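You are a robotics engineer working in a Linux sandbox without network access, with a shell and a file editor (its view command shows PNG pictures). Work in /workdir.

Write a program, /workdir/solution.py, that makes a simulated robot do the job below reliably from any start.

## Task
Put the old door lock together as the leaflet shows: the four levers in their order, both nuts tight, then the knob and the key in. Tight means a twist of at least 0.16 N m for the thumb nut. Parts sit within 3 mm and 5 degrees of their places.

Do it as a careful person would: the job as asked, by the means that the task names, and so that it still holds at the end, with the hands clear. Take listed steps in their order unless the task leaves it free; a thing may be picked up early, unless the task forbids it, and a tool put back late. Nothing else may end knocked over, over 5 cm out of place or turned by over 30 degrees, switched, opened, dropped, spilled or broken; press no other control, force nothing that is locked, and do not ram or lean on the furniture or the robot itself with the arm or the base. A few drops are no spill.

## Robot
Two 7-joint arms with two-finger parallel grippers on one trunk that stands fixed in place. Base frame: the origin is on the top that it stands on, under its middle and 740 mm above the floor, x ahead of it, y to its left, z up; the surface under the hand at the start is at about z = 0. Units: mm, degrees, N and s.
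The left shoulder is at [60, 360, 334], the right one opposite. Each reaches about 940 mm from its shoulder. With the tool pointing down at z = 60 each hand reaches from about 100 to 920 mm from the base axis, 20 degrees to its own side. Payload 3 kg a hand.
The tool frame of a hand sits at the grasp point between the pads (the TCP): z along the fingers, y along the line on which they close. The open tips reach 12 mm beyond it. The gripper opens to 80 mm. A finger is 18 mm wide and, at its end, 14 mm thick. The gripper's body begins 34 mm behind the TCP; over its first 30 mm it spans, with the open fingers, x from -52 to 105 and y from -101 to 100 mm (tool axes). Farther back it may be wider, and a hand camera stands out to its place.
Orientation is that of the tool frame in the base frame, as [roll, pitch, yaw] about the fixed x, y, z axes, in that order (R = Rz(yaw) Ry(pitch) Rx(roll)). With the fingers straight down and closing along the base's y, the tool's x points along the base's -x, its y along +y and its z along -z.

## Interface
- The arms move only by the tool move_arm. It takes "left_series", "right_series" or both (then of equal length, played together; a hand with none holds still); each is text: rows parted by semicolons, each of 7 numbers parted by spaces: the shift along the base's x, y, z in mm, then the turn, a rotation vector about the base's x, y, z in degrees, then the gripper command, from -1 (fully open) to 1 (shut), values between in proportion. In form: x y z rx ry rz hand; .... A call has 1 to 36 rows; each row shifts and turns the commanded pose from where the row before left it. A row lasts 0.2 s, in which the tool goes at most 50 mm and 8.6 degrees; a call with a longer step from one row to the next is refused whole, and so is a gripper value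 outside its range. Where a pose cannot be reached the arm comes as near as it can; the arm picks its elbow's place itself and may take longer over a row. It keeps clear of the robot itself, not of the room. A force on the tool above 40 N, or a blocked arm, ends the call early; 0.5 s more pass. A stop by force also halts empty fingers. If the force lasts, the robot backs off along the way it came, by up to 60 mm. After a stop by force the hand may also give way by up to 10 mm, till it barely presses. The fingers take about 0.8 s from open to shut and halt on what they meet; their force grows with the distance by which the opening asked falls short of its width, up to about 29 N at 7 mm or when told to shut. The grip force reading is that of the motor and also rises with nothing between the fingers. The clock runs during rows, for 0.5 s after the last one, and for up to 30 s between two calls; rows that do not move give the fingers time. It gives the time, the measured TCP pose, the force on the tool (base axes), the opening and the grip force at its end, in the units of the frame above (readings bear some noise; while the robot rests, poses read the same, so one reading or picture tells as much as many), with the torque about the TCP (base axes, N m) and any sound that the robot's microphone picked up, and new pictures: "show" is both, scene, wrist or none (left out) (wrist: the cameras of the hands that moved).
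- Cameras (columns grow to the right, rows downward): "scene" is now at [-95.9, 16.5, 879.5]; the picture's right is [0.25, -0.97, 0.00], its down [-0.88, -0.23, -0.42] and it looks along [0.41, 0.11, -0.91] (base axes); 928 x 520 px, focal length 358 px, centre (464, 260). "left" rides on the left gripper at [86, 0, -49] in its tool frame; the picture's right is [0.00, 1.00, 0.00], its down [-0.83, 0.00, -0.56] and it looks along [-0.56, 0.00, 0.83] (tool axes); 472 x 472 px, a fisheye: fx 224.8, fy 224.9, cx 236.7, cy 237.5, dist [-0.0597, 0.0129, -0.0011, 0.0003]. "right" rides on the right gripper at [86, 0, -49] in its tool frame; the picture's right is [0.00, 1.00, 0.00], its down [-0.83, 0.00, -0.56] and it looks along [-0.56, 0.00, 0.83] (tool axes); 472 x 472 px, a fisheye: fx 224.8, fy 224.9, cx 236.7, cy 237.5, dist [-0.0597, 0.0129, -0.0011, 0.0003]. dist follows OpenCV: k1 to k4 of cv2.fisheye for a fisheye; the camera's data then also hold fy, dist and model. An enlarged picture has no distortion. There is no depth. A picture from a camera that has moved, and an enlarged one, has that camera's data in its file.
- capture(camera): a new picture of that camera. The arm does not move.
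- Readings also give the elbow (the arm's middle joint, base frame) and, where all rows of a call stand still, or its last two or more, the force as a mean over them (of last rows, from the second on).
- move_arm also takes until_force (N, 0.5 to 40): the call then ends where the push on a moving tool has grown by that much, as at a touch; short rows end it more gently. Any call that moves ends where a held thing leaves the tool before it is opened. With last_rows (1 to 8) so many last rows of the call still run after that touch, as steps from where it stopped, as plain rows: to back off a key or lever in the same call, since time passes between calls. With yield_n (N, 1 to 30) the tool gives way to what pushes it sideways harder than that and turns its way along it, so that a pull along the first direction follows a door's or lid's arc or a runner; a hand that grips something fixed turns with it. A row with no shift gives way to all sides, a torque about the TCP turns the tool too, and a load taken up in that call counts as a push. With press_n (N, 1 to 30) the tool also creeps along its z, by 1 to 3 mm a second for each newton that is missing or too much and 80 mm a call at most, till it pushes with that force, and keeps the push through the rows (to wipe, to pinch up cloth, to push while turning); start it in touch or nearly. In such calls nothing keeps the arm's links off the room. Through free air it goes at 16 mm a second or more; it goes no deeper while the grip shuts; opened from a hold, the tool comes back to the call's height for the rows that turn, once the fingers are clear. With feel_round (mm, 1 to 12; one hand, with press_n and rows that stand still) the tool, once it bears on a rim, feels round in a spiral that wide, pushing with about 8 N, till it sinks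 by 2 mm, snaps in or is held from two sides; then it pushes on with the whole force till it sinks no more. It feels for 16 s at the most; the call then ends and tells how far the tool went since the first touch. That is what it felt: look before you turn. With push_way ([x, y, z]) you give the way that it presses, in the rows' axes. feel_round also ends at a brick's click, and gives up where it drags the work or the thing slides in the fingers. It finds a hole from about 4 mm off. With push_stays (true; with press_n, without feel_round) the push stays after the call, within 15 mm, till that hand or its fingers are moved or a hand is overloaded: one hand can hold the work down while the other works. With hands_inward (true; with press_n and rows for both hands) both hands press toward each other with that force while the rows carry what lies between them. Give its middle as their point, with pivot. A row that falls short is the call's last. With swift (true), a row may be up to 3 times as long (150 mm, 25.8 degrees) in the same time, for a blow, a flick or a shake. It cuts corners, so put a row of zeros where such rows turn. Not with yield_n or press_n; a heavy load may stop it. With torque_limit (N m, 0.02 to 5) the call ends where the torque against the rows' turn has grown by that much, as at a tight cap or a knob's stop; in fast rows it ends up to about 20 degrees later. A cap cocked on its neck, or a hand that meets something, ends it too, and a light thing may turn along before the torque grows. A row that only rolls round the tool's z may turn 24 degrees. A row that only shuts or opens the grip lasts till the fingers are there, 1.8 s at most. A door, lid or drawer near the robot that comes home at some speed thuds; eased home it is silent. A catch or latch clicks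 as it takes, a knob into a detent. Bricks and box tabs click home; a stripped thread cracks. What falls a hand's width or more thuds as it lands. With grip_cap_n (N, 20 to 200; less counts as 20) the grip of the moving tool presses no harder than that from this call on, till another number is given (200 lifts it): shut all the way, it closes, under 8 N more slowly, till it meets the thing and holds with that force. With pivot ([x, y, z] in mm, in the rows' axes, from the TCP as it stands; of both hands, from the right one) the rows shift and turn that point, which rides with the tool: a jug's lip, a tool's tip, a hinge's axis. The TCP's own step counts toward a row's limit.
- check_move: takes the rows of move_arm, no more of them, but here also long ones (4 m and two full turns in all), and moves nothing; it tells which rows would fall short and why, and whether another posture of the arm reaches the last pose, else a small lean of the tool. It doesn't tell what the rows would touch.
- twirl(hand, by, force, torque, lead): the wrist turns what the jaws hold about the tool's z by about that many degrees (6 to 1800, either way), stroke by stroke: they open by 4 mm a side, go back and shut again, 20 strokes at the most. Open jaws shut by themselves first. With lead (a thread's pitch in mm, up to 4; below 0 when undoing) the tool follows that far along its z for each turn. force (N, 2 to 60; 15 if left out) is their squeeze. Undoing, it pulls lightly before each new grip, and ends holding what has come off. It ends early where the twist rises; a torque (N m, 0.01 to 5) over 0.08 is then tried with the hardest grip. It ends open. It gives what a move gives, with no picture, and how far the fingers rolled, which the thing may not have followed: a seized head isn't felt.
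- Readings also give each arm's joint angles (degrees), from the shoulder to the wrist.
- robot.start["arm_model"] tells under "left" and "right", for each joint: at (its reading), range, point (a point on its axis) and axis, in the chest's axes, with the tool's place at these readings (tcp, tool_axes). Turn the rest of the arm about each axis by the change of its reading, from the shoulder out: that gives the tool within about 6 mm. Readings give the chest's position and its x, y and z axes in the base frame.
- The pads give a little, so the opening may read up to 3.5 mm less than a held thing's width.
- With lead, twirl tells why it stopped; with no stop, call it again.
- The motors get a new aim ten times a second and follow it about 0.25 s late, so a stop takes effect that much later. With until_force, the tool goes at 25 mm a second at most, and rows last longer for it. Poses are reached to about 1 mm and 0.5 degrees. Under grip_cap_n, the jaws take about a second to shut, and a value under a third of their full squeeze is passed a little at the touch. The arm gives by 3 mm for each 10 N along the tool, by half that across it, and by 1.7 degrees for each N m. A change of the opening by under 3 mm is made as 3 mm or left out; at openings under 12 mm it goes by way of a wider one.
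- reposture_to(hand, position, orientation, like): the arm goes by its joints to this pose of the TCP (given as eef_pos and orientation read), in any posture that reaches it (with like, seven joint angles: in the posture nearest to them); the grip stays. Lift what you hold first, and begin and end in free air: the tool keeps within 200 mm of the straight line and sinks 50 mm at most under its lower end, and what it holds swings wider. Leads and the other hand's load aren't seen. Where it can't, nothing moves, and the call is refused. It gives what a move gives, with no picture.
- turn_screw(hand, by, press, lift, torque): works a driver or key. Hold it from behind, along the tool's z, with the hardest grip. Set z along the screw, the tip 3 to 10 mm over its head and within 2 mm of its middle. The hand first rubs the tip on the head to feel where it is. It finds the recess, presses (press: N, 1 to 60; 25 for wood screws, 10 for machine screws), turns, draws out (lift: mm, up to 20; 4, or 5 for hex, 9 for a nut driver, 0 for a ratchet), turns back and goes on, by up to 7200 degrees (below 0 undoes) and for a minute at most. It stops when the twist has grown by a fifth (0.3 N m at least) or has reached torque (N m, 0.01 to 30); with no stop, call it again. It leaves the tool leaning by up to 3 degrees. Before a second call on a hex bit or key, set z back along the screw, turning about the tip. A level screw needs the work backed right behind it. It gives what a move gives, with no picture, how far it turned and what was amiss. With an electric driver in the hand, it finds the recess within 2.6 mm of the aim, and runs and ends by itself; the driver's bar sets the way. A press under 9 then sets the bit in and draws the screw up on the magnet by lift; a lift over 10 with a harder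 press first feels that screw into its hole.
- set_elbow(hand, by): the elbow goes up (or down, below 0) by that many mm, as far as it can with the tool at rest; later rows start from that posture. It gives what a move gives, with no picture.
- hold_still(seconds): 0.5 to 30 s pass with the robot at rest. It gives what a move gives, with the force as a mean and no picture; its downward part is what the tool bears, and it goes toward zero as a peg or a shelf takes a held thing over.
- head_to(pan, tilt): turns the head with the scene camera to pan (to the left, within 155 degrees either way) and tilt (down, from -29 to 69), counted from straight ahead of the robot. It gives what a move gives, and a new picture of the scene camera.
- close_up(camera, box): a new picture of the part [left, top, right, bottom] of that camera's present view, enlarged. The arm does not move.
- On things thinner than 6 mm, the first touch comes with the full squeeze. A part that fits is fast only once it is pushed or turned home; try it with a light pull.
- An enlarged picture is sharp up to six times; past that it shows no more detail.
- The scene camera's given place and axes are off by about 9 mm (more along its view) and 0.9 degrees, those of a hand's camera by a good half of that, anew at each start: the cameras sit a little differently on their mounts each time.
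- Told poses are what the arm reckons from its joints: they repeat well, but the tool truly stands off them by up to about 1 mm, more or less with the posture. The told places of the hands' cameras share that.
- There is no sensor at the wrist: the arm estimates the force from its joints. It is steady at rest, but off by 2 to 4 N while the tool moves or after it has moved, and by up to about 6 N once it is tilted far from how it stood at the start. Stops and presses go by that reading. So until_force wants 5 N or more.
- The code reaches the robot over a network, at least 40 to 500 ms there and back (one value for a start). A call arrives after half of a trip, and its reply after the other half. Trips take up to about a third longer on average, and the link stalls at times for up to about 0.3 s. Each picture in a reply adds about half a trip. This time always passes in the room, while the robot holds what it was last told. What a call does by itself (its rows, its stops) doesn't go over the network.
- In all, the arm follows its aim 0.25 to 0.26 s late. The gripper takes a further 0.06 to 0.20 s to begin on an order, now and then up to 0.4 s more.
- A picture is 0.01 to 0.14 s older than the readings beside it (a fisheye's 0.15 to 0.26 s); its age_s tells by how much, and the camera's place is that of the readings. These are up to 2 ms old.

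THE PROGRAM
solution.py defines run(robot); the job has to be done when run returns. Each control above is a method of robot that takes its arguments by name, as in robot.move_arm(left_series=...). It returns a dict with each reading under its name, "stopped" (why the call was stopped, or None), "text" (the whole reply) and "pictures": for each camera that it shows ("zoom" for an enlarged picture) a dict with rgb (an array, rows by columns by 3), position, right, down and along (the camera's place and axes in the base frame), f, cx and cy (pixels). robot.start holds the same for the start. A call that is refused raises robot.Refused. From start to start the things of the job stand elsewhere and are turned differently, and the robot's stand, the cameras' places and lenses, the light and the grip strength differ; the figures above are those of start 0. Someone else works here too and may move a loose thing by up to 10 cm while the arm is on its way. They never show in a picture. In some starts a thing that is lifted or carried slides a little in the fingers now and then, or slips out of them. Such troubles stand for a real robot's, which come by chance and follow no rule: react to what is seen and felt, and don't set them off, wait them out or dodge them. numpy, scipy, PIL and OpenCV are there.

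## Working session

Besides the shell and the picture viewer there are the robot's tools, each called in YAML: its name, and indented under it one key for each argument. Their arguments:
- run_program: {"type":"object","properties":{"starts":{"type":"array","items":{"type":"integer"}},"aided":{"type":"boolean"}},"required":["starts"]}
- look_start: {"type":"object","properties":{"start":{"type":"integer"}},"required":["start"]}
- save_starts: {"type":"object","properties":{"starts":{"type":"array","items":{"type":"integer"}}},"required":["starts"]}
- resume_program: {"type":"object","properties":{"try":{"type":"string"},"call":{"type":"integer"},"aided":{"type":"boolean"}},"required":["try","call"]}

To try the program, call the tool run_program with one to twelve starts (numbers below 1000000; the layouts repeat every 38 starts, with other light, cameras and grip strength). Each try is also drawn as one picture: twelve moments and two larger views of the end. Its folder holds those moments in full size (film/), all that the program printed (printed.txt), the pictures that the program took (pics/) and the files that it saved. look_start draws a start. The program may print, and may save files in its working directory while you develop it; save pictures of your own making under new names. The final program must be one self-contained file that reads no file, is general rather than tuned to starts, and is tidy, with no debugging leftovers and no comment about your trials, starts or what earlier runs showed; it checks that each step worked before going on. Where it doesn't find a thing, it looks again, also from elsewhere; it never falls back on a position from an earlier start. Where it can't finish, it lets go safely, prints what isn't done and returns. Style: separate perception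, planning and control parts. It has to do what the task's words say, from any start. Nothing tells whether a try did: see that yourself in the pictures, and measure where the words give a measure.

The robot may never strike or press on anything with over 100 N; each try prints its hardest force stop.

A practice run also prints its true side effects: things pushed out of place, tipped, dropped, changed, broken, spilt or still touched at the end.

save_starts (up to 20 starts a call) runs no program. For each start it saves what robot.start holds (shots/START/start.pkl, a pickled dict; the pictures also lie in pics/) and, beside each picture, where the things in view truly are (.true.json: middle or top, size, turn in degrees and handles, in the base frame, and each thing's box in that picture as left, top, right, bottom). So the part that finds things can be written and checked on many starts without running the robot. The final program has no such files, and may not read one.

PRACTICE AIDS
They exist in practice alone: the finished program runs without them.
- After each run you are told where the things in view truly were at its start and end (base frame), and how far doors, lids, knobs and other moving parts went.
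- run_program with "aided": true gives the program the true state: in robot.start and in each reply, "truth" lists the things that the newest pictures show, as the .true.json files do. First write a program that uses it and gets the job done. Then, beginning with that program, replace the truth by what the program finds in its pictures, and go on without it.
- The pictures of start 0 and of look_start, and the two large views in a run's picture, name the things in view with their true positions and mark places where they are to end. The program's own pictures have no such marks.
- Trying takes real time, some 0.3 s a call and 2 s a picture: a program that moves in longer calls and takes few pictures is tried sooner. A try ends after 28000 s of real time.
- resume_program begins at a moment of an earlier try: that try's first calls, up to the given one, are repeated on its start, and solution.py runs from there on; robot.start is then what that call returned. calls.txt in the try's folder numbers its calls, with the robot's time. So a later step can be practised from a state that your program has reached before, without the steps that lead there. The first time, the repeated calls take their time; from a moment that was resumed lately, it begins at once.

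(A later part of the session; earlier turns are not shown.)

```bash
cd /workdir; cat src/c_parts.py
```

```text
FINGER_TIP = 12.0
FULL_OPENING = 80.0


@functools.lru_cache(maxsize=None)
def gripper_shape(opening):
    """The gripper in its tool frame."""
    solids = [block(-26, 26, -101, 101, -100, -34, 'white'), block(-52, -26, -18, 18, -80, -38, 'black')]
    for side in (1, -1):
        inner, outer, root = side * (opening / 2 + np.array([0.3, 15, 27]))
        solids.append(block(-9.3, 9.3, inner, outer, -6.5, FINGER_TIP, 'black'))
        solids.append(Solid(np.concatenate([raised(rectangle(-9.3, 9.3, inner, outer), -6.5),
                                            raised(rectangle(-11, 11, inner, root), -24),
                                            raised(rectangle(-11, 11, inner, root), -34)]), 'white'))
    return Shape(solids, spacing=12)


CAMERA_HOUSING = Shape([block(26, 107, -20, 20, -95, -34, 'black')], spacing=12)


def gripper_clearance(tools, openings, points):
    """How near the gripper comes to the points, at each tool pose and on its straight way there."""
    x, y, z = np.moveaxis(carry(inverse(tools), points).astype(np.float32), -1, 0)
    beside = np.abs(y) - np.asarray(openings, np.float32)[..., None] / 2
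    flare = np.clip(-6.5 - z, 0, 18)
    fingers = np.maximum.reduce([np.abs(x) - 9.3 - 0.1 * flare, -beside, beside - 14.7 - 0.65 * flare,
                                 z - FINGER_TIP, (np.abs(x) + z - 19.5) / 1.41])
    body = np.maximum(np.abs(x) - 31, np.abs(y) - 101)
    camera = np.maximum(np.abs(x - 27.5) - 79.5, np.abs(y) - 22)
    bulk = np.maximum(np.minimum(body, camera), z + 34)
    return np.minimum(fingers, bulk - 3).min(-1, initial=50)


def gripper_height(tools, openings):
    """How high the gripper's lowest point is, at each tool pose."""
    x, y, z = np.moveaxis(tools[..., 2, :3], -1, 0)
    fingers = (np.minimum(z * FINGER_TIP - 7.5 * np.abs(x), z * (FINGER_TIP - 2) - 9.3 * np.abs(x))
               - np.abs(y) * (openings / 2 + 14.7))
    body = -34 * z - 31 * np.abs(x) - 101 * np.abs(y)
    camera = -34 * z + np.minimum(107 * x, -52 * x) - 22 * np.abs(y)
    return tools[..., 2, 3] + np.minimum(fingers, np.minimum(body, camera) - 5)


def pinches(point, across, width, insets, cost=0.0):
    """Tool poses all round a point, closing along `across`, with the point an inset from the tips."""
    along = -Z if abs(across[2]) < 0.5 else Y
    result = []
    for side, tilt, (rank, inset) in itertools.product((1, -1), range(0, 360, 15), enumerate(insets)):
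        frame = shift(*point)
        frame[:3, :3] = np.column_stack([np.cross(side * across, along), side * across, along])
        slant = (tilt + 45) % 90 - 45
        toward_corner = 6 * np.clip(slant / 25, -1, 1) * (inset < 3)
        tool = frame @ pitch(tilt) @ shift(toward_corner, 0, inset - FINGER_TIP)
        result.append((tool, width, cost + 0.5 * rank + abs(toward_corner) / 12))
    return result


def round_pinches(z, width, insets, step, cost=0.0):
    return [pinch for angle in range(0, 180, step)
            for pinch in pinches((0, 0, z), yaw(angle)[:3, 0], width, insets, cost)]


def resting(shape, down):
    """The pose in which a shape lies on the plane z = 0, on the side that faces most nearly `down`."""
    normals = ConvexHull(shape.corners).equations[:, :3]
    normal = normals[np.argmax(normals @ down)]
    axis = np.cross(normal, -Z)
    return grounded(shape, spin((unit(axis) if norm(axis) > 1e-6 else X)
                                * np.degrees(np.arccos(np.clip(-normal[2], -1, 1)))))


def grounded(shape, pose):
    return shift(z=-carry(pose, shape.corners)[:, 2].min()) @ pose


class Kind:
    """A kind of thing: its shape, the poses that leave it the same (twins), the ways in which it can
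    lie (rests, the usual one first), its usual height and the ways to grip it (tool poses in its frame)."""

    def __init__(self, shape, twins=(), sides=(), leans=(), height=0.0, grips=()):
        self.shape, self.height, self.loose = shape, height, bool(grips)
        self.twins = np.array([np.eye(4), *twins])
        self.period = 360 // int(np.sum(lean(self.twins) < 1))
        self.rests = [grounded(shape, np.eye(4))] + [resting(shape, down) for down in sides]
        self.leans = [grounded(shape, pitch(angle)) for angle in leans]
        self.slack = (5, 5, 5, 12, 12, 10) if self.loose else (10, 10, 1, 0.3, 0.3, 5)
        self.grips = [(tool, width, cost) for tool, width, cost in grips
                      if gripper_clearance(tool, width + 3, thinned(shape.cloud, 1500)) > 0.5]


class Thing:
    """A thing on the table or in a hand; its pose is None while it is not known."""

    def __init__(self, name, kind):
        self.name, self.kind, self.shape = name, kind, kind.shape
        self.pose = None

    @property
    def middle(self):
        return carry(self.pose, self.shape.middle)

    @property
    def corners(self):
        return carry(self.pose, self.shape.corners)


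# The lock, in the frame of its case: z = 0 is the case's underside and the bolts shoot toward -x.
FLOOR, RIM, COVER_TOP, STUD_TOP = 4.0, 22.0, 25.0, 37.0
PIVOT, KEY_WAY, KNOB_WAY, STUDS = (0, -22), (-28, 5), (40, 0), ((-58, 5.5), (56, -34))
LATCH_WAY = 28.1
BOLT_PLATE, LEVER_PLATE = 3.0, 2.5
JIG_HEIGHT = 12.0


def pin(x, y, radius, z0, z1, material='steel'):
    return lathed(x, y, [(radius, z0), (radius, z1 - 1.1), (radius - 1.1, z1)], material, 16)


def case_kind():
    walls = [(-75, 75, -52.5, -49), (-75, 75, 49, 52.5), (71.5, 75, -49, 49),
             (-75, -71.5, -49, -36), (-75, -71.5, -8, 19), (-75, -71.5, 37, 49)]
    solids = [block(-75, 75, -52.5, 52.5, 0, FLOOR, 'iron')] + [block(*wall, 0, RIM, 'iron') for wall in walls]
    solids += [prism(circle(*KNOB_WAY, 12.2), FLOOR, 7.4, 'iron'), prism(circle(*KEY_WAY, 6.6), FLOOR, 9.3, 'brass'),
               pin(*PIVOT, 3, FLOOR, 21.4), pin(16, 20.9, 2.5, FLOOR, 15.1), pin(16, 35.3, 2.5, FLOOR, 15.1)]
    for x, y in STUDS:
        solids += [prism(circle(x, y, 4, 16), FLOOR, RIM, 'iron'), pin(x, y, 2.55, RIM, STUD_TOP)]
    holes = [(circle(*KNOB_WAY, 10), 7.4, 1), (circle(*KEY_WAY, 4.7), 9.3, 1)]
    return Kind(Shape(solids, holes), height=JIG_HEIGHT)


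def jig_kind():
    solids = [block(-99.4, 99.4, -76.8, 76.8, -JIG_HEIGHT, 0, 'wood')]
    for side in (1, -1):
        solids.append(block(-50, 50, side * 53.8, side * 66.4, 0, 9, 'wood'))
        solids += [block(end * 76, end * 89, side * 40.3, side * 66.3, 0, 9, 'wood') for end in (1, -1)]
    return Kind(Shape(solids, spacing=3))


def dead_bolt_kind():
    shape = Shape([block(-50, -14, -13, 13, 0, 11.3, 'brass'), block(-14, 50, -13, 13, 0, 2.9, 'brass'),
                   pin(2, 0, 2.5, 2.9, 16.3)], [(rectangle(33, 42.9, -3.5, 3.5), 2.9, 1),
                                                (rectangle(33, 42.9, -3.5, 3.5), 0, -1)], 1.5)
    grips = (pinches((2, 0, 10.5), Y, 5, (6,)) + pinches((-23, 0, 5.7), Y, 26, (4, 1.5), 0.2)
             + pinches((-47.5, 0, 8.6), Y, 26, (2.2,), 3) + pinches((-40, 0, 5.7), Y, 26, (4, 1.5), 1)
             + pinches((-26, 0, 5.65), Z, 11.3, (9,), 0.5))
    return Kind(shape, sides=(Y, -Y, Z), grips=grips, leans=(-20, -10, 10, 20))


def lever_kind(material, gate):
    half = [(-23.3, 3.3), (gate - 1.9, 3.3), (gate - 1.9, 5.7), (gate + 1.9, 5.7), (gate + 1.9, 3.3), (-10.6, 3.3)]
    window = [(x, -y) for x, y in half] + half[::-1]
    holes = [(outline, z, facing) for outline in (window, circle(19, 0, 3.45, 16))
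             for z, facing in ((LEVER_PLATE, 1), (0, -1))]
    shape = Shape([prism(rounded(-29, 29, -10, 10, 5.4), 0, LEVER_PLATE, material)], holes, 1.5)
    grips = [grip for x in (0, 3, 6.5, -5, 13, -13)
             for grip in pinches((x, 0, LEVER_PLATE / 2), Y, 20, (2.9, 0.6), abs(x - 3) / 10)]
    return Kind(shape, [shift(z=LEVER_PLATE) @ roll(180)], grips=grips, leans=(-15, 15), height=15)


def follower_kind():
    square = rectangle(-4.13, 4.13, -4.13, 4.13)
    shape = Shape([lathed(0, 0, [(9.05, 0), (9.05, 18.8), (7.55, 20.3)], 'brass', 32),
                   block(-3.1, 3.1, -21.9, 21.9, 4.9, 9.7, 'brass')], [(square, 20.3, 1), (square, 0, -1)], 1.2)
    grips = (pinches((0, 0, 12), X, 18.1, (6.5,)) + round_pinches(15, 18.1, (3.5,), 30, 0.7)
             + pinches((0, 0, 10.15), Z, 20.3, (6.5,), 1))
    return Kind(shape, [yaw(180)], (X, Z), grips=grips)


def latch_kind():
    head = [(-71.5, -8), (-38.6, -8), (-38.6, 7.7), (-59.4, 7.7)]
    shape = Shape([prism(np.array(head), 0, 11.7, 'brass'), block(-38.6, 71.5, -3.75, 3.75, 0, 7.6, 'steel'),
                   block(64.3, 71.5, -15.7, -3.75, 0, 11.8, 'steel')], spacing=1.5)
    grips = [grip for x in (-26, -12, 6, 18, 50) for across in (Y, Z)
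             for grip in pinches((x, 0, 3.8), across, 7.5, (2.5, 1), abs(x + 8) / 30)]
    grips += pinches((-49, 0, 5.85), Y, 15.7, (4, 1.5), 1.5) + pinches((-50, 0, 5.85), Z, 11.7, (5,), 1.5)
    return Kind(shape, sides=(Y, -Y, Z), grips=grips, leans=(-9, 9))


def cover_kind():
    x, y = KEY_WAY
    keyhole = [*circle(x, y, 3.94, 12)[np.r_[8:12, 0:5]], (x - 3.3, y + 2.15), (x - 13.5, y + 2.15),
               (x - 13.5, y - 2.15), (x - 3.3, y - 2.15)]
    holes = [(circle(*KNOB_WAY, 9.6), 6.5, 1), (keyhole, 3, 1)] + [(circle(*at, 3.1, 12), 3, 1) for at in STUDS]
    shape = Shape([block(-75, 75, -52.5, 52.5, 0, 3, 'iron'), block(-6.8, 6.8, -28, 28, 3, 18, 'iron'),
                   lathed(*KNOB_WAY, [(18.6, 3), (18.6, 5.5), (17.6, 6.5)], 'brass', 32)], holes)
    return Kind(shape, grips=pinches((0, 0, 13), X, 13.6, (5, 2.5)))


def nut_kind():
    holes = [(circle(0, 0, 2.85, 16), 15, 1), (circle(0, 0, 2.85, 16), 0, -1)]
    shape = Shape([prism(circle(0, 0, 12.35, 32), 0, 15, 'brass')], holes, 1.2)
    twins = [yaw(angle) @ flip for angle in range(0, 360, 30) for flip in (np.eye(4), shift(z=15) @ roll(180))]
    return Kind(shape, twins[1:], (X,), grips=round_pinches(7.5, 24.7, (3,), 30))


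def knob_kind():
    angles = np.radians(np.arange(-75, 76, 15))
    head = np.column_stack([24.5 * np.cos(angles) ** 0.78,
                            52.05 + 12.7 * np.sign(angles) * np.abs(np.sin(angles)) ** 0.78])
    shape = Shape([block(-3.7, 3.7, -3.7, 3.7, 0, 19, 'mirror'),
                   lathed(0, 0, [(11.85, 19), (11.85, 22.2), (8.9, 27.7)], 'brass'),
                   prism(circle(0, 0, 8.9), 27.7, 45, 'brass'), lathed(0, 0, head, 'white', 32)], spacing=1.5)
    return Kind(shape, [yaw(90), yaw(180), yaw(270)], (unit(np.array([1, 0, -0.37])), Z),
                grips=round_pinches(52, 49, (8,), 15))


def key_kind():
    angles = np.radians(np.arange(0, 361, 22.5))[:, None]
    outward, sideways = 10.5 + np.array([2.5, 0, -2.5, 0]), np.array([0, 2.5, 0, -2.5])
    ring = np.stack([outward * np.cos(angles), sideways + 0 * angles, 62.5 + outward * np.sin(angles)], -1)
    solids = [pin(0, 0, 3.2, 0, 51, 'mirror'), block(-12, -3, -1.25, 1.25, 5, 19, 'mirror')]
    solids += [Solid(ring[k:k + 2].reshape(-1, 3), 'mirror') for k in range(len(ring) - 1)]
    grips = (pinches((0, 0, 62.5), Y, 5, (4,)) + pinches((0, 0, 62.5), X, 26, (6, 1.5), 3)
             + pinches((0, 0, 33), X, 6.4, (2.2,), 2))
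    return Kind(Shape(solids, spacing=1.2), sides=(Y, -Y), grips=grips)


def board_kind():
    rails = [block(-135, 135, y - 3, y + 3, 8, 15, 'wood') for y in (20, -20)]
    return Kind(Shape([block(-150, 150, -60, 60, 0, 8, 'wood')] + rails, spacing=3), [yaw(180)])


KEY_IN_BLOCK = shift(48, 0, 5)


def key_block_kind():
    return Kind(Shape([block(-80, 80, -30, 30, 0, 25, 'wood'), prism(circle(-40, 0, 5.3, 16), 24, 25.25, 'hole')]))


def leaflet_kind():
    sheets = [Solid([(x, y + thick, z) for x in (-210, 210) for y, z in ((foot, 0), (38, 265)) for thick in (0, 2)],
                    'paper') for foot in (-96, 94)]
    return Kind(Shape(sheets, spacing=8))


def trunk_kind(shoulders):
    """The robot's own fixed parts: the feet of its arms and the mast of its head."""
    solids = [prism(circle(0, 0, 58), 0, 25, 'iron'),
              Solid(np.concatenate([raised(circle(0, 0, 34, 8), 0), raised(circle(-40, 0, 34, 8), 800)]), 'iron')]
    for x, y, z in shoulders:
        solids += [prism(np.concatenate([circle(x, y, 78), circle(x - 70, y, 85)]), 0, 140, 'white'),
                   prism(circle(x, y, 68), 140, z, 'white'),
                   lathed(x, y, [(70, z - 100), (120, z - 40), (120, z + 40), (70, z + 90)], 'white')]
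    return Kind(Shape(solids, spacing=10))
```

```bash
cd /workdir; cat src/d_see.py
```

```text
# ---------------------------------------------------------------------------------------------
# Perception
# ---------------------------------------------------------------------------------------------

def camera_pose(picture):
    pose = shift(*picture['position'])
    axes = np.column_stack([picture['right'], picture['down'], picture['along']])
    pose[:3, :3] = Rotation.from_matrix(axes).as_matrix()
    return pose


class Camera:
    """A hand's fisheye camera, with the correction that its told place needs."""
    WIDEST = 1.25

    def __init__(self, picture, tool):
        self.told = inverse(tool) @ camera_pose(picture)
        self.correction = np.eye(4)
        self.matrix = np.array([[picture['f'], 0, picture['cx']], [0, picture['fy'], picture['cy']], [0, 0, 1.0]])
        self.bend = np.array(picture['dist'], float)

    @property
    def mount(self):
        return self.told @ self.correction

    def box(self, tool, points, margin):
        """The part of the fisheye picture whose enlargement shows the points and a margin round them."""
        seen = carry(inverse(tool @ self.mount), points)
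        depth = np.maximum(seen[:, 2:], 20)
        low, high = ((seen[:, :2] - margin) / depth).min(0), ((seen[:, :2] + margin) / depth).max(0)
        low, high = np.clip([low, high], -self.WIDEST, self.WIDEST)
        half = max((high - low).max() / 2, 0.16)
        middle = np.clip((low + high) / 2, half - self.WIDEST, self.WIDEST - half)
        wanted = np.concatenate([middle - half, middle + half])

        def miss(box):
            corners = cv2.fisheye.undistortPoints(rectangle(*box[[0, 2, 1, 3]])[None], self.matrix, self.bend)[0]
            return np.concatenate([corners.min(0), corners.max(0)]) - wanted

        first = cv2.fisheye.distortPoints(wanted.reshape(1, 2, 2), self.matrix, self.bend).ravel()
        return [int(round(value)) for value in least_squares(miss, first).x]


def soft_step(values, start, end):
    return np.clip((values - start) / (end - start), 0, 1)


def likeness(rgb):
    """For each material, how much each pixel looks like it, from 0 to 255."""
    red, green, blue = np.moveaxis(np.log(cv2.GaussianBlur(rgb.astype(np.float32), (0, 0), 0.7) + 4), -1, 0)
    yellow = green - blue
    ruddy = red - green - 0.3 * yellow
    grey, golden, copper = 1 - soft_step(yellow, 0.17, 0.3), soft_step(yellow, 0.48, 0.68), soft_step(ruddy, 0.22, 0.35)
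    wood = (1 - grey) * (1 - golden) * (1 - copper)
    light = green - np.median(green[wood > 0.5] if np.mean(wood > 0.5) > 0.05 else green)
    maps = {'brass': golden * (1 - copper), 'copper': copper, 'wood': wood, 'paper': grey,
            'steel': grey * soft_step(light, -0.75, -0.45), 'white': grey * soft_step(light, -0.45, -0.15),
            'black': grey * soft_step(light, -0.3, -0.6), 'hole': soft_step(light, -0.6, -1.0),
            'iron': soft_step(yellow, 0.22, 0.08) * soft_step(light, 0.1, -0.2),
            'mirror': np.maximum(grey, 0.6 * wood) * soft_step(light, -1.0, -0.7)}
    return {material: (255 * alike).astype(np.uint8) for material, alike in maps.items()}


class View:
    """An enlarged picture, with the pose and the opening of the gripper that took it."""
    DIRECTIONS = 8

    def __init__(self, picture, camera, tool, opening):
        self.camera, self.tool, self.gripper = camera, tool, gripper_shape(round(opening))
        self.told = camera_pose(picture)
        self.focal = picture['f']
        self.centre = np.array([picture['cx'], picture['cy']]) - 0.5
        self.rgb = np.asarray(picture['rgb'])
        self.size = np.array(self.rgb.shape[1::-1])
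        self.lab = cv2.GaussianBlur(cv2.cvtColor(self.rgb.astype(np.float32) / 255, cv2.COLOR_RGB2Lab), (0, 0), 0.8)
        self.faint = 0.6 + np.median(norm(np.diff(self.lab, axis=0)))
        self._spread_edges = {}

    @property
    def pose(self):
        return self.told @ self.camera.correction

    @property
    def eye(self):
        return self.pose[:3, 3]

    def project(self, points):
        """The pixels of points and their depths."""
        seen = carry(inverse(self.pose), points)
        depth = np.maximum(seen[..., 2], 1.0)
        return self.centre + self.focal * seen[..., :2] / depth[..., None], depth

    def inside(self, pixels):
        return np.all((pixels > 3) & (pixels < self.size - 4), -1)

    def shows(self, points, others):
        """Which points lie in the picture, hidden neither by the gripper nor by other things."""
        shown = self.inside(self.project(points)[0])
        for shape, pose in [(self.gripper, self.tool)] + [(thing.shape, thing.pose) for thing in others]:
            local, eye = carry(inverse(pose), points), carry(inverse(pose), self.eye)
            near = shown & (norm(np.cross(unit(local - eye), shape.middle - eye)) < shape.radius)
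            if near.any():
                shown[near] = ~shape.hides(local[near], eye)
        return shown

    def look_up(self, image, pixels, *layers):
        column, row = np.moveaxis(np.clip(np.round(pixels), 0, self.size - 1).astype(int), -1, 0)
        return image[(*layers, row, column)] / 255

    def colours(self):
        return likeness(self.rgb)

    def edges(self):
        """For each direction, how clearly an edge runs that way through each pixel."""
        down, right = np.gradient(self.lab, axis=(0, 1))
        difference, product = np.sum(right ** 2 - down ** 2, -1), np.sum(right * down, -1)
        power = np.hypot(difference, 2 * product)
        along = np.arctan2(2 * product, difference) / 2 + np.pi / 2
        clear = 255 * power / (power + (1.6 * self.faint) ** 2)
        return [(clear * np.cos(along - k * np.pi / self.DIRECTIONS) ** 16).astype(np.uint8)
                for k in range(self.DIRECTIONS)]

    def edges_within(self, spread):
        if spread not in self._spread_edges:
            disc = cv2.getStructuringElement(cv2.MORPH_ELLIPSE, (2 * spread + 1,) * 2)
            self._spread_edges[spread] = np.array([cv2.blur(cv2.dilate(layer, disc), (spread | 1,) * 2)
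                                                   for layer in self.edges])
        return self._spread_edges[spread]


Edges = namedtuple('Edges', 'points normals offsets weights shares pixel')


def shown_edges(view, shape, pose, others):
    seen, _ = shape.edges_seen(carry(inverse(pose), view.eye))
    return seen[view.shows(carry(pose, shape.points[seen]), others)]


def find_edges(view, shape, pose, seen, reach):
    """For the shape's edge points, how far along their normals (base frame) the picture's edges lie."""
    points, tangents = carry(pose, shape.points[seen]), shape.tangents[seen] @ pose[:3, :3].T
    pixels, depth = view.project(points)
    normals = np.cross(unit(points - view.eye), tangents)
    shares, normals = shape.shares[seen] * norm(normals), unit(normals)
    along = unit(view.project(points + 0.1 * tangents)[0] - pixels)
    across = along[:, ::-1] * [-1, 1]
    scale = np.sum((view.project(points + 0.1 * normals)[0] - pixels) * across, 1) / 0.1
    scale = np.where(np.abs(scale) < 1e-3, 1e-3, scale)
    width = max(reach * np.median(np.abs(scale)), 2.0)
    steps = np.arange(-np.ceil(width) - 1.5, np.ceil(width) + 1.6, 0.5)
    profile = 0
    for aside in (-2, 0, 2):
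        grid = ((pixels + aside * along)[:, None] + steps[:, None] * across[:, None]).astype(np.float32)
        profile += cv2.remap(view.lab, grid[..., 0], grid[..., 1], cv2.INTER_LINEAR,
                             borderMode=cv2.BORDER_REPLICATE) / 3
    slope, steps = norm(profile[:, 2:] - profile[:, :-2]), steps[2:-2]
    before, here, after = slope[:, :-2], slope[:, 1:-1], slope[:, 2:]
    appeal = (here > before) * (here >= after) * here / (here + 2 * view.faint) * np.exp(-(steps / width) ** 2)
    best = np.arange(len(seen)), appeal.argmax(1)
    before, here, after, found = before[best], here[best], after[best], appeal[best] > 0
    offsets = steps[best[1]] + found * 0.25 * (before - after) / np.minimum(before - 2 * here + after, -1e-6)
    weights = found * here ** 2 / (here ** 2 + view.faint ** 2)
    return Edges(points, normals, offsets / scale, weights, shares, np.median(depth) / view.focal)


def fit(shape, pose, views, others, slack, reach, frame=None):
    """The pose near the given one in which the shape's edges lie on those of the views.

    slack tells how far it may have shifted along and turned about the axes of a frame (if none is
    given, those of the base at the shape's middle); reach is how far off its edges may lie."""
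    if frame is None:
        frame = shift(*carry(pose, shape.middle))
    start, step = inverse(frame) @ pose, np.zeros(6)
    reaches = [*np.geomspace(max(reach, 0.6), 0.6, 3 + int(2 * np.log(1 + reach))), 0.5]
    for count, reach in enumerate(reaches):
        if count % 3 == 0:
            sights = [(view, shown_edges(view, shape, pose, others)) for view in views]
        moved = frame @ nudged(np.eye(4), step)
        stiffness = np.diag(1 / np.square(slack))
        pull = -stiffness @ step
        for view, seen in sights:
            if len(seen) > 5:
                edges = find_edges(view, shape, pose, seen, reach)
                doubt = 0.1 + 0.3 * edges.pixel
                weights = edges.weights * edges.shares / (1 + (edges.offsets / (0.3 * reach + doubt / 2)) ** 2) ** 2
                weights *= min(1, 60 / edges.shares.sum()) / doubt ** 2
                torque = np.radians(np.cross(edges.points - moved[:3, 3], edges.normals))
                rates = np.hstack([edges.normals @ frame[:3, :3], torque @ frame[:3, :3]])
                stiffness += rates.T @ (rates * weights[:, None])
                pull += rates.T @ (edges.offsets * weights)
        step += np.linalg.solve(stiffness, pull)
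        pose = frame @ nudged(np.eye(4), step) @ start
    return pose


def merit(edges, colours):
    return edges * (0.25 + 0.75 * colours)


def support(shape, pose, view, others):
    """How well a view bears out a pose, from 0 to 1, and which share of the shape it shows."""
    eye = carry(inverse(pose), view.eye)
    seen, skin = shown_edges(view, shape, pose, others), shape.skin_seen(eye)
    if len(seen) < 8 or not len(skin):
        return 0.0, 0.0
    edges = find_edges(view, shape, pose, seen, 0.6)
    close = np.exp(-(edges.offsets / (0.3 + edges.pixel)) ** 2)
    points = carry(pose, shape.skin[skin])
    shown = view.shows(points, others)
    pixels, materials = view.project(points[shown])[0], shape.skin_materials[skin][shown]
    colours = sum(view.look_up(view.colours[material], pixels[materials == material]).sum()
                  for material in set(materials))
    return merit(np.average(edges.weights * close, weights=edges.shares), colours / max(shown.sum(), 1)), shown.mean()


@functools.lru_cache(maxsize=4096)
def samples_seen(shape, offset):
    """48 edge points and a few points on the faces that show from an eye so far off the shape's middle."""
    eye = shape.middle + offset
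    seen, _ = shape.edges_seen(eye)
    lengths = np.cumsum(shape.shares[seen] * norm(np.cross(unit(shape.points[seen] - eye), shape.tangents[seen])))
    return seen[np.searchsorted(lengths, (np.arange(48) + 0.5) / 48 * lengths[-1])], thinned(shape.skin_seen(eye), 32)


def rough_ratings(shape, poses, view, blur):
    """A quick rating of many poses, which forgives `blur` mm."""
    middles = carry(poses, shape.middle)
    pixels, depth = view.project(middles)
    ratings = np.zeros((len(poses), 2))
    within = np.flatnonzero(view.inside(pixels))
    if not len(within):
        return ratings[:, 0]
    maps = view.edges_within(max(1, round(blur * view.focal / np.median(depth[within]))))
    eyes = np.einsum('nji,nj->ni', poses[within, :3, :3], view.eye - middles[within])
    aspects = np.round(3 * unit(eyes)).astype(int) @ [1, 8, 64]
    grain = 2 ** np.round(np.log2(np.median(depth[within]) / 4))
    for aspect in np.unique(aspects):
        group = within[aspects == aspect]
        seen, skin = samples_seen(shape, tuple(np.round(eyes[aspects == aspect].mean(0) / grain) * grain))
        points = np.concatenate([shape.points[seen], shape.points[seen] + shape.tangents[seen], shape.skin[skin]])
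        on_edge, ahead, on_skin = np.split(view.project(carry(poses[group], points))[0], [48, 96], axis=1)
        run = ahead - on_edge
        layers = np.round(np.arctan2(run[..., 1], run[..., 0]) / np.pi * view.DIRECTIONS).astype(int) % view.DIRECTIONS
        ratings[group, 0] = np.where(view.inside(on_edge), view.look_up(maps, on_edge, layers), 0.3).mean(1)
        for material in set(shape.skin_materials[skin]):
            spots = on_skin[:, shape.skin_materials[skin] == material]
            alike = np.where(view.inside(spots), view.look_up(view.colours[material], spots), 0.5)
            ratings[group, 1] += alike.sum(1) / len(skin)
    return merit(*ratings.T)


def belief(shape, pose, views, others):
    """How well the two best views bear out a pose; one that shows little of it counts less."""
    supports = [support(shape, pose, view, others) for view in views]
    scores = sorted(score * soft_step(shown, -0.2, 0.6) for score, shown in supports if shown > 0.25)
    return np.mean(scores[-2:]) if scores else 0.0


def sunk_into(shape, pose, others):
    """Whether a shape in this pose would be deep in the table or in other things."""
    points = carry(pose, thinned(shape.skin, 60))
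    inside = points[:, 2] < -4
    for thing in others:
        inside |= thing.shape.distance(carry(inverse(thing.pose), points)) < -1
    return inside.mean() > 0.2


def lattice(*axes):
    return np.stack(np.meshgrid(*axes, indexing='ij'), -1).reshape(-1, len(axes))


def variants(pose, frame, steps):
    """The pose after each of some steps (shift and turn) that are given in a frame."""
    moves = np.tile(np.eye(4), (len(steps), 1, 1))
    moves[:, :3, :3] = Rotation.from_rotvec(np.radians(steps[:, 3:])).as_matrix()
    moves[:, :3, 3] = steps[:, :3]
    return frame @ moves @ inverse(frame) @ pose


def distinct(shape, poses, ratings, count, apart):
    """The best rated poses, leaving out those that lie close to a better one."""
    order = np.argsort(-ratings)[:3000]
    marks = carry(poses[order], thinned(shape.corners, 8))
    chosen, left = [], np.arange(len(order))
    while len(left) and len(chosen) < count:
        chosen.append(order[left[0]])
        left = left[norm(marks[left] - marks[left[0]]).max(1) > apart]
    return chosen


def telling_points(shape, rest):
    """A few points on top of a lying shape whose colours set it off from wood, the most telling first."""
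    skin = shape.skin_seen(carry(inverse(rest), 1000 * Z))
    skin = skin[shape.skin_materials[skin] != 'wood']
    if not len(skin):
        return []
    points, materials = carry(rest, shape.skin[skin]), shape.skin_materials[skin]
    main = 'brass' if np.mean(materials == 'brass') > 0.2 else max(set(materials), key=list(materials).count)
    chosen = [np.argmin(norm(points - points[materials == main].mean(0)) + 1000 * (materials != main))]
    middles = 0.85 * points + 0.15 * points.mean(0)
    while len(chosen) < 7:
        chosen.append(norm(points[:, None] - points[chosen]).min(1).argmax())
    chosen[1:] = [norm(points - middles[k]).argmin() for k in chosen[1:]]
    return [(points[k], materials[k]) for k in chosen]


def guesses(kind, view, others, area, rests, step):
    """Poses within an area (x0, x1, y0, y1) in which the view shows the kind's colours."""
    cells = lattice(np.arange(*area[:2], step), np.arange(*area[2:], step), [0])
    angles = np.linspace(0, kind.period, int(np.radians(kind.period) * kind.shape.radius / step) + 1, endpoint=False)
    turns = np.array([yaw(angle) for angle in angles])
    found, likelihoods = [], []
    for rest in rests:
        rest = shift(z=kind.height) @ rest
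        marks = telling_points(kind.shape, rest) or [(carry(rest, kind.shape.middle), 'wood')]
        anchor, material = marks[0]
        pixels = view.project(cells + anchor * Z)[0]
        spots = cells[view.inside(pixels) & (view.look_up(view.colours[material], pixels) > 0.65)]
        spots = spots[view.shows(spots + (anchor[2] + 2) * Z, others)]
        turned = turns if np.allclose(rest[2, 2], 1) else np.concatenate(
            [yaw(angle) @ turns for angle in range(0, 360, kind.period)])
        turned = turned @ shift(*-anchor[:2]) @ rest
        likely = np.zeros((len(spots), len(turned)))
        for point, material in marks:
            pixels = view.project(spots[:, None] + carry(turned @ inverse(rest), point))[0]
            likely += np.where(view.inside(pixels), view.look_up(view.colours[material], pixels), 0.5) / len(marks)
        spot, turn = np.nonzero(likely > 0.5)
        best = np.argsort(-likely[spot, turn])[:40000]
        poses = turned[turn[best]]
        poses[:, :3, 3] += spots[spot[best]]
        found.append(poses)
        likelihoods.append(likely[spot[best], turn[best]])
    return np.concatenate(found)[np.argsort(-np.concatenate(likelihoods))[:40000]]


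def polished(kind, pose, view, views, others, step):
    """A pose guessed in one view, made to fit that view and then all views."""
    shape = kind.shape
    fine = np.linspace(-0.8, 0.8, 5) * step
    poses = variants(pose, shift(*carry(pose, shape.middle)),
                     lattice(fine, fine, [0], [0], [0], np.degrees(fine / shape.radius)))
    pose = poses[rough_ratings(shape, poses, view, step / 3).argmax()]
    if kind.loose:
        sight = unit(view.eye - carry(pose, shape.middle))
        poses = np.array([shift(*sight * by) @ pose for by in np.arange(-20, 36, 1.5) / max(sight[2], 0.5)])
        poses = poses[carry(poses, shape.corners)[..., 2].min(1) > -3]
        pose = poses[sum(rough_ratings(shape, poses, other, step / 3) for other in views).argmax()]
    return fit(shape, pose, views, others, kind.slack, step)


def search(kind, views, others, area, rests, count=5):
    """The poses that a thing of this kind most likely has, as (belief, pose), the best first."""
    step = np.clip(kind.shape.radius / 13, 2.5, 12)
    poses, ratings, sources = [], [], []
    for view in views:
        guessed = guesses(kind, view, others, area, rests, step)
        rated = rough_ratings(kind.shape, guessed, view, 0.6 * step)
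        for k in distinct(kind.shape, guessed, rated, 2 * count, 3 * step):
            if not sunk_into(kind.shape, guessed[k], others):
                poses.append(guessed[k])
                ratings.append(rated[k])
                sources.append(view)
    found = []
    for k in distinct(kind.shape, np.array(poses), np.array(ratings), count, 2 * step) if poses else ():
        near = [view for view in views if view.inside(view.project(carry(poses[k], kind.shape.middle))[0])]
        pose = polished(kind, poses[k], sources[k], near, others, step)
        if not sunk_into(kind.shape, pose, others):
            found.append((belief(kind.shape, pose, near, others), pose))
    return sorted(found, key=lambda item: -item[0])


def best_fit(shape, pose, views, others, frame, slack, steps, blur):
    """The best of fits that start from the pose itself and from its most promising variants."""
    poses = variants(pose, frame, steps)
    ratings = sum(rough_ratings(shape, poses, view, blur) for view in views)
    starts = [(pose, 1.0, 1.04)] + [(poses[k], 1.5 * blur, 1.0) for k in distinct(shape, poses, ratings, 2, 2 * blur)]
    fits = [(fit(shape, start, views, others, slack, reach, frame), favour) for start, reach, favour in starts]
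    return max(((favour * belief(shape, pose, views, others), pose) for pose, favour in fits), key=lambda item: item[0])


def calibrate(cameras, sightings, pose):
    """Corrects the cameras' mounts so that their sightings (view, pose) of a level thing agree."""
    relative = [(view, inverse(view.pose) @ seen) for view, seen in sightings]

    def unpack(values):
        thing, *mounts = values.reshape(-1, 6)
        return nudged(pose, thing), {camera: nudged(np.eye(4), mount) for camera, mount in zip(cameras, mounts)}

    def misfit(values):
        thing, corrections = unpack(values)
        misses = [step_between(thing, view.told @ corrections[view.camera] @ seen) / [0.6, 0.6, 0.6, 0.3, 0.3, 0.2]
                  for view, seen in relative]
        slack = [30, 30, 0.3, 0.1, 0.1, 5] + [6, 6, 6, 0.7, 0.7, 0.7] * len(cameras)
        return np.concatenate([*misses, values / slack])

    pose, corrections = unpack(least_squares(misfit, np.zeros(6 + 6 * len(cameras)), loss='soft_l1').x)
    for camera, correction in corrections.items():
        camera.correction = correction
    return pose
```

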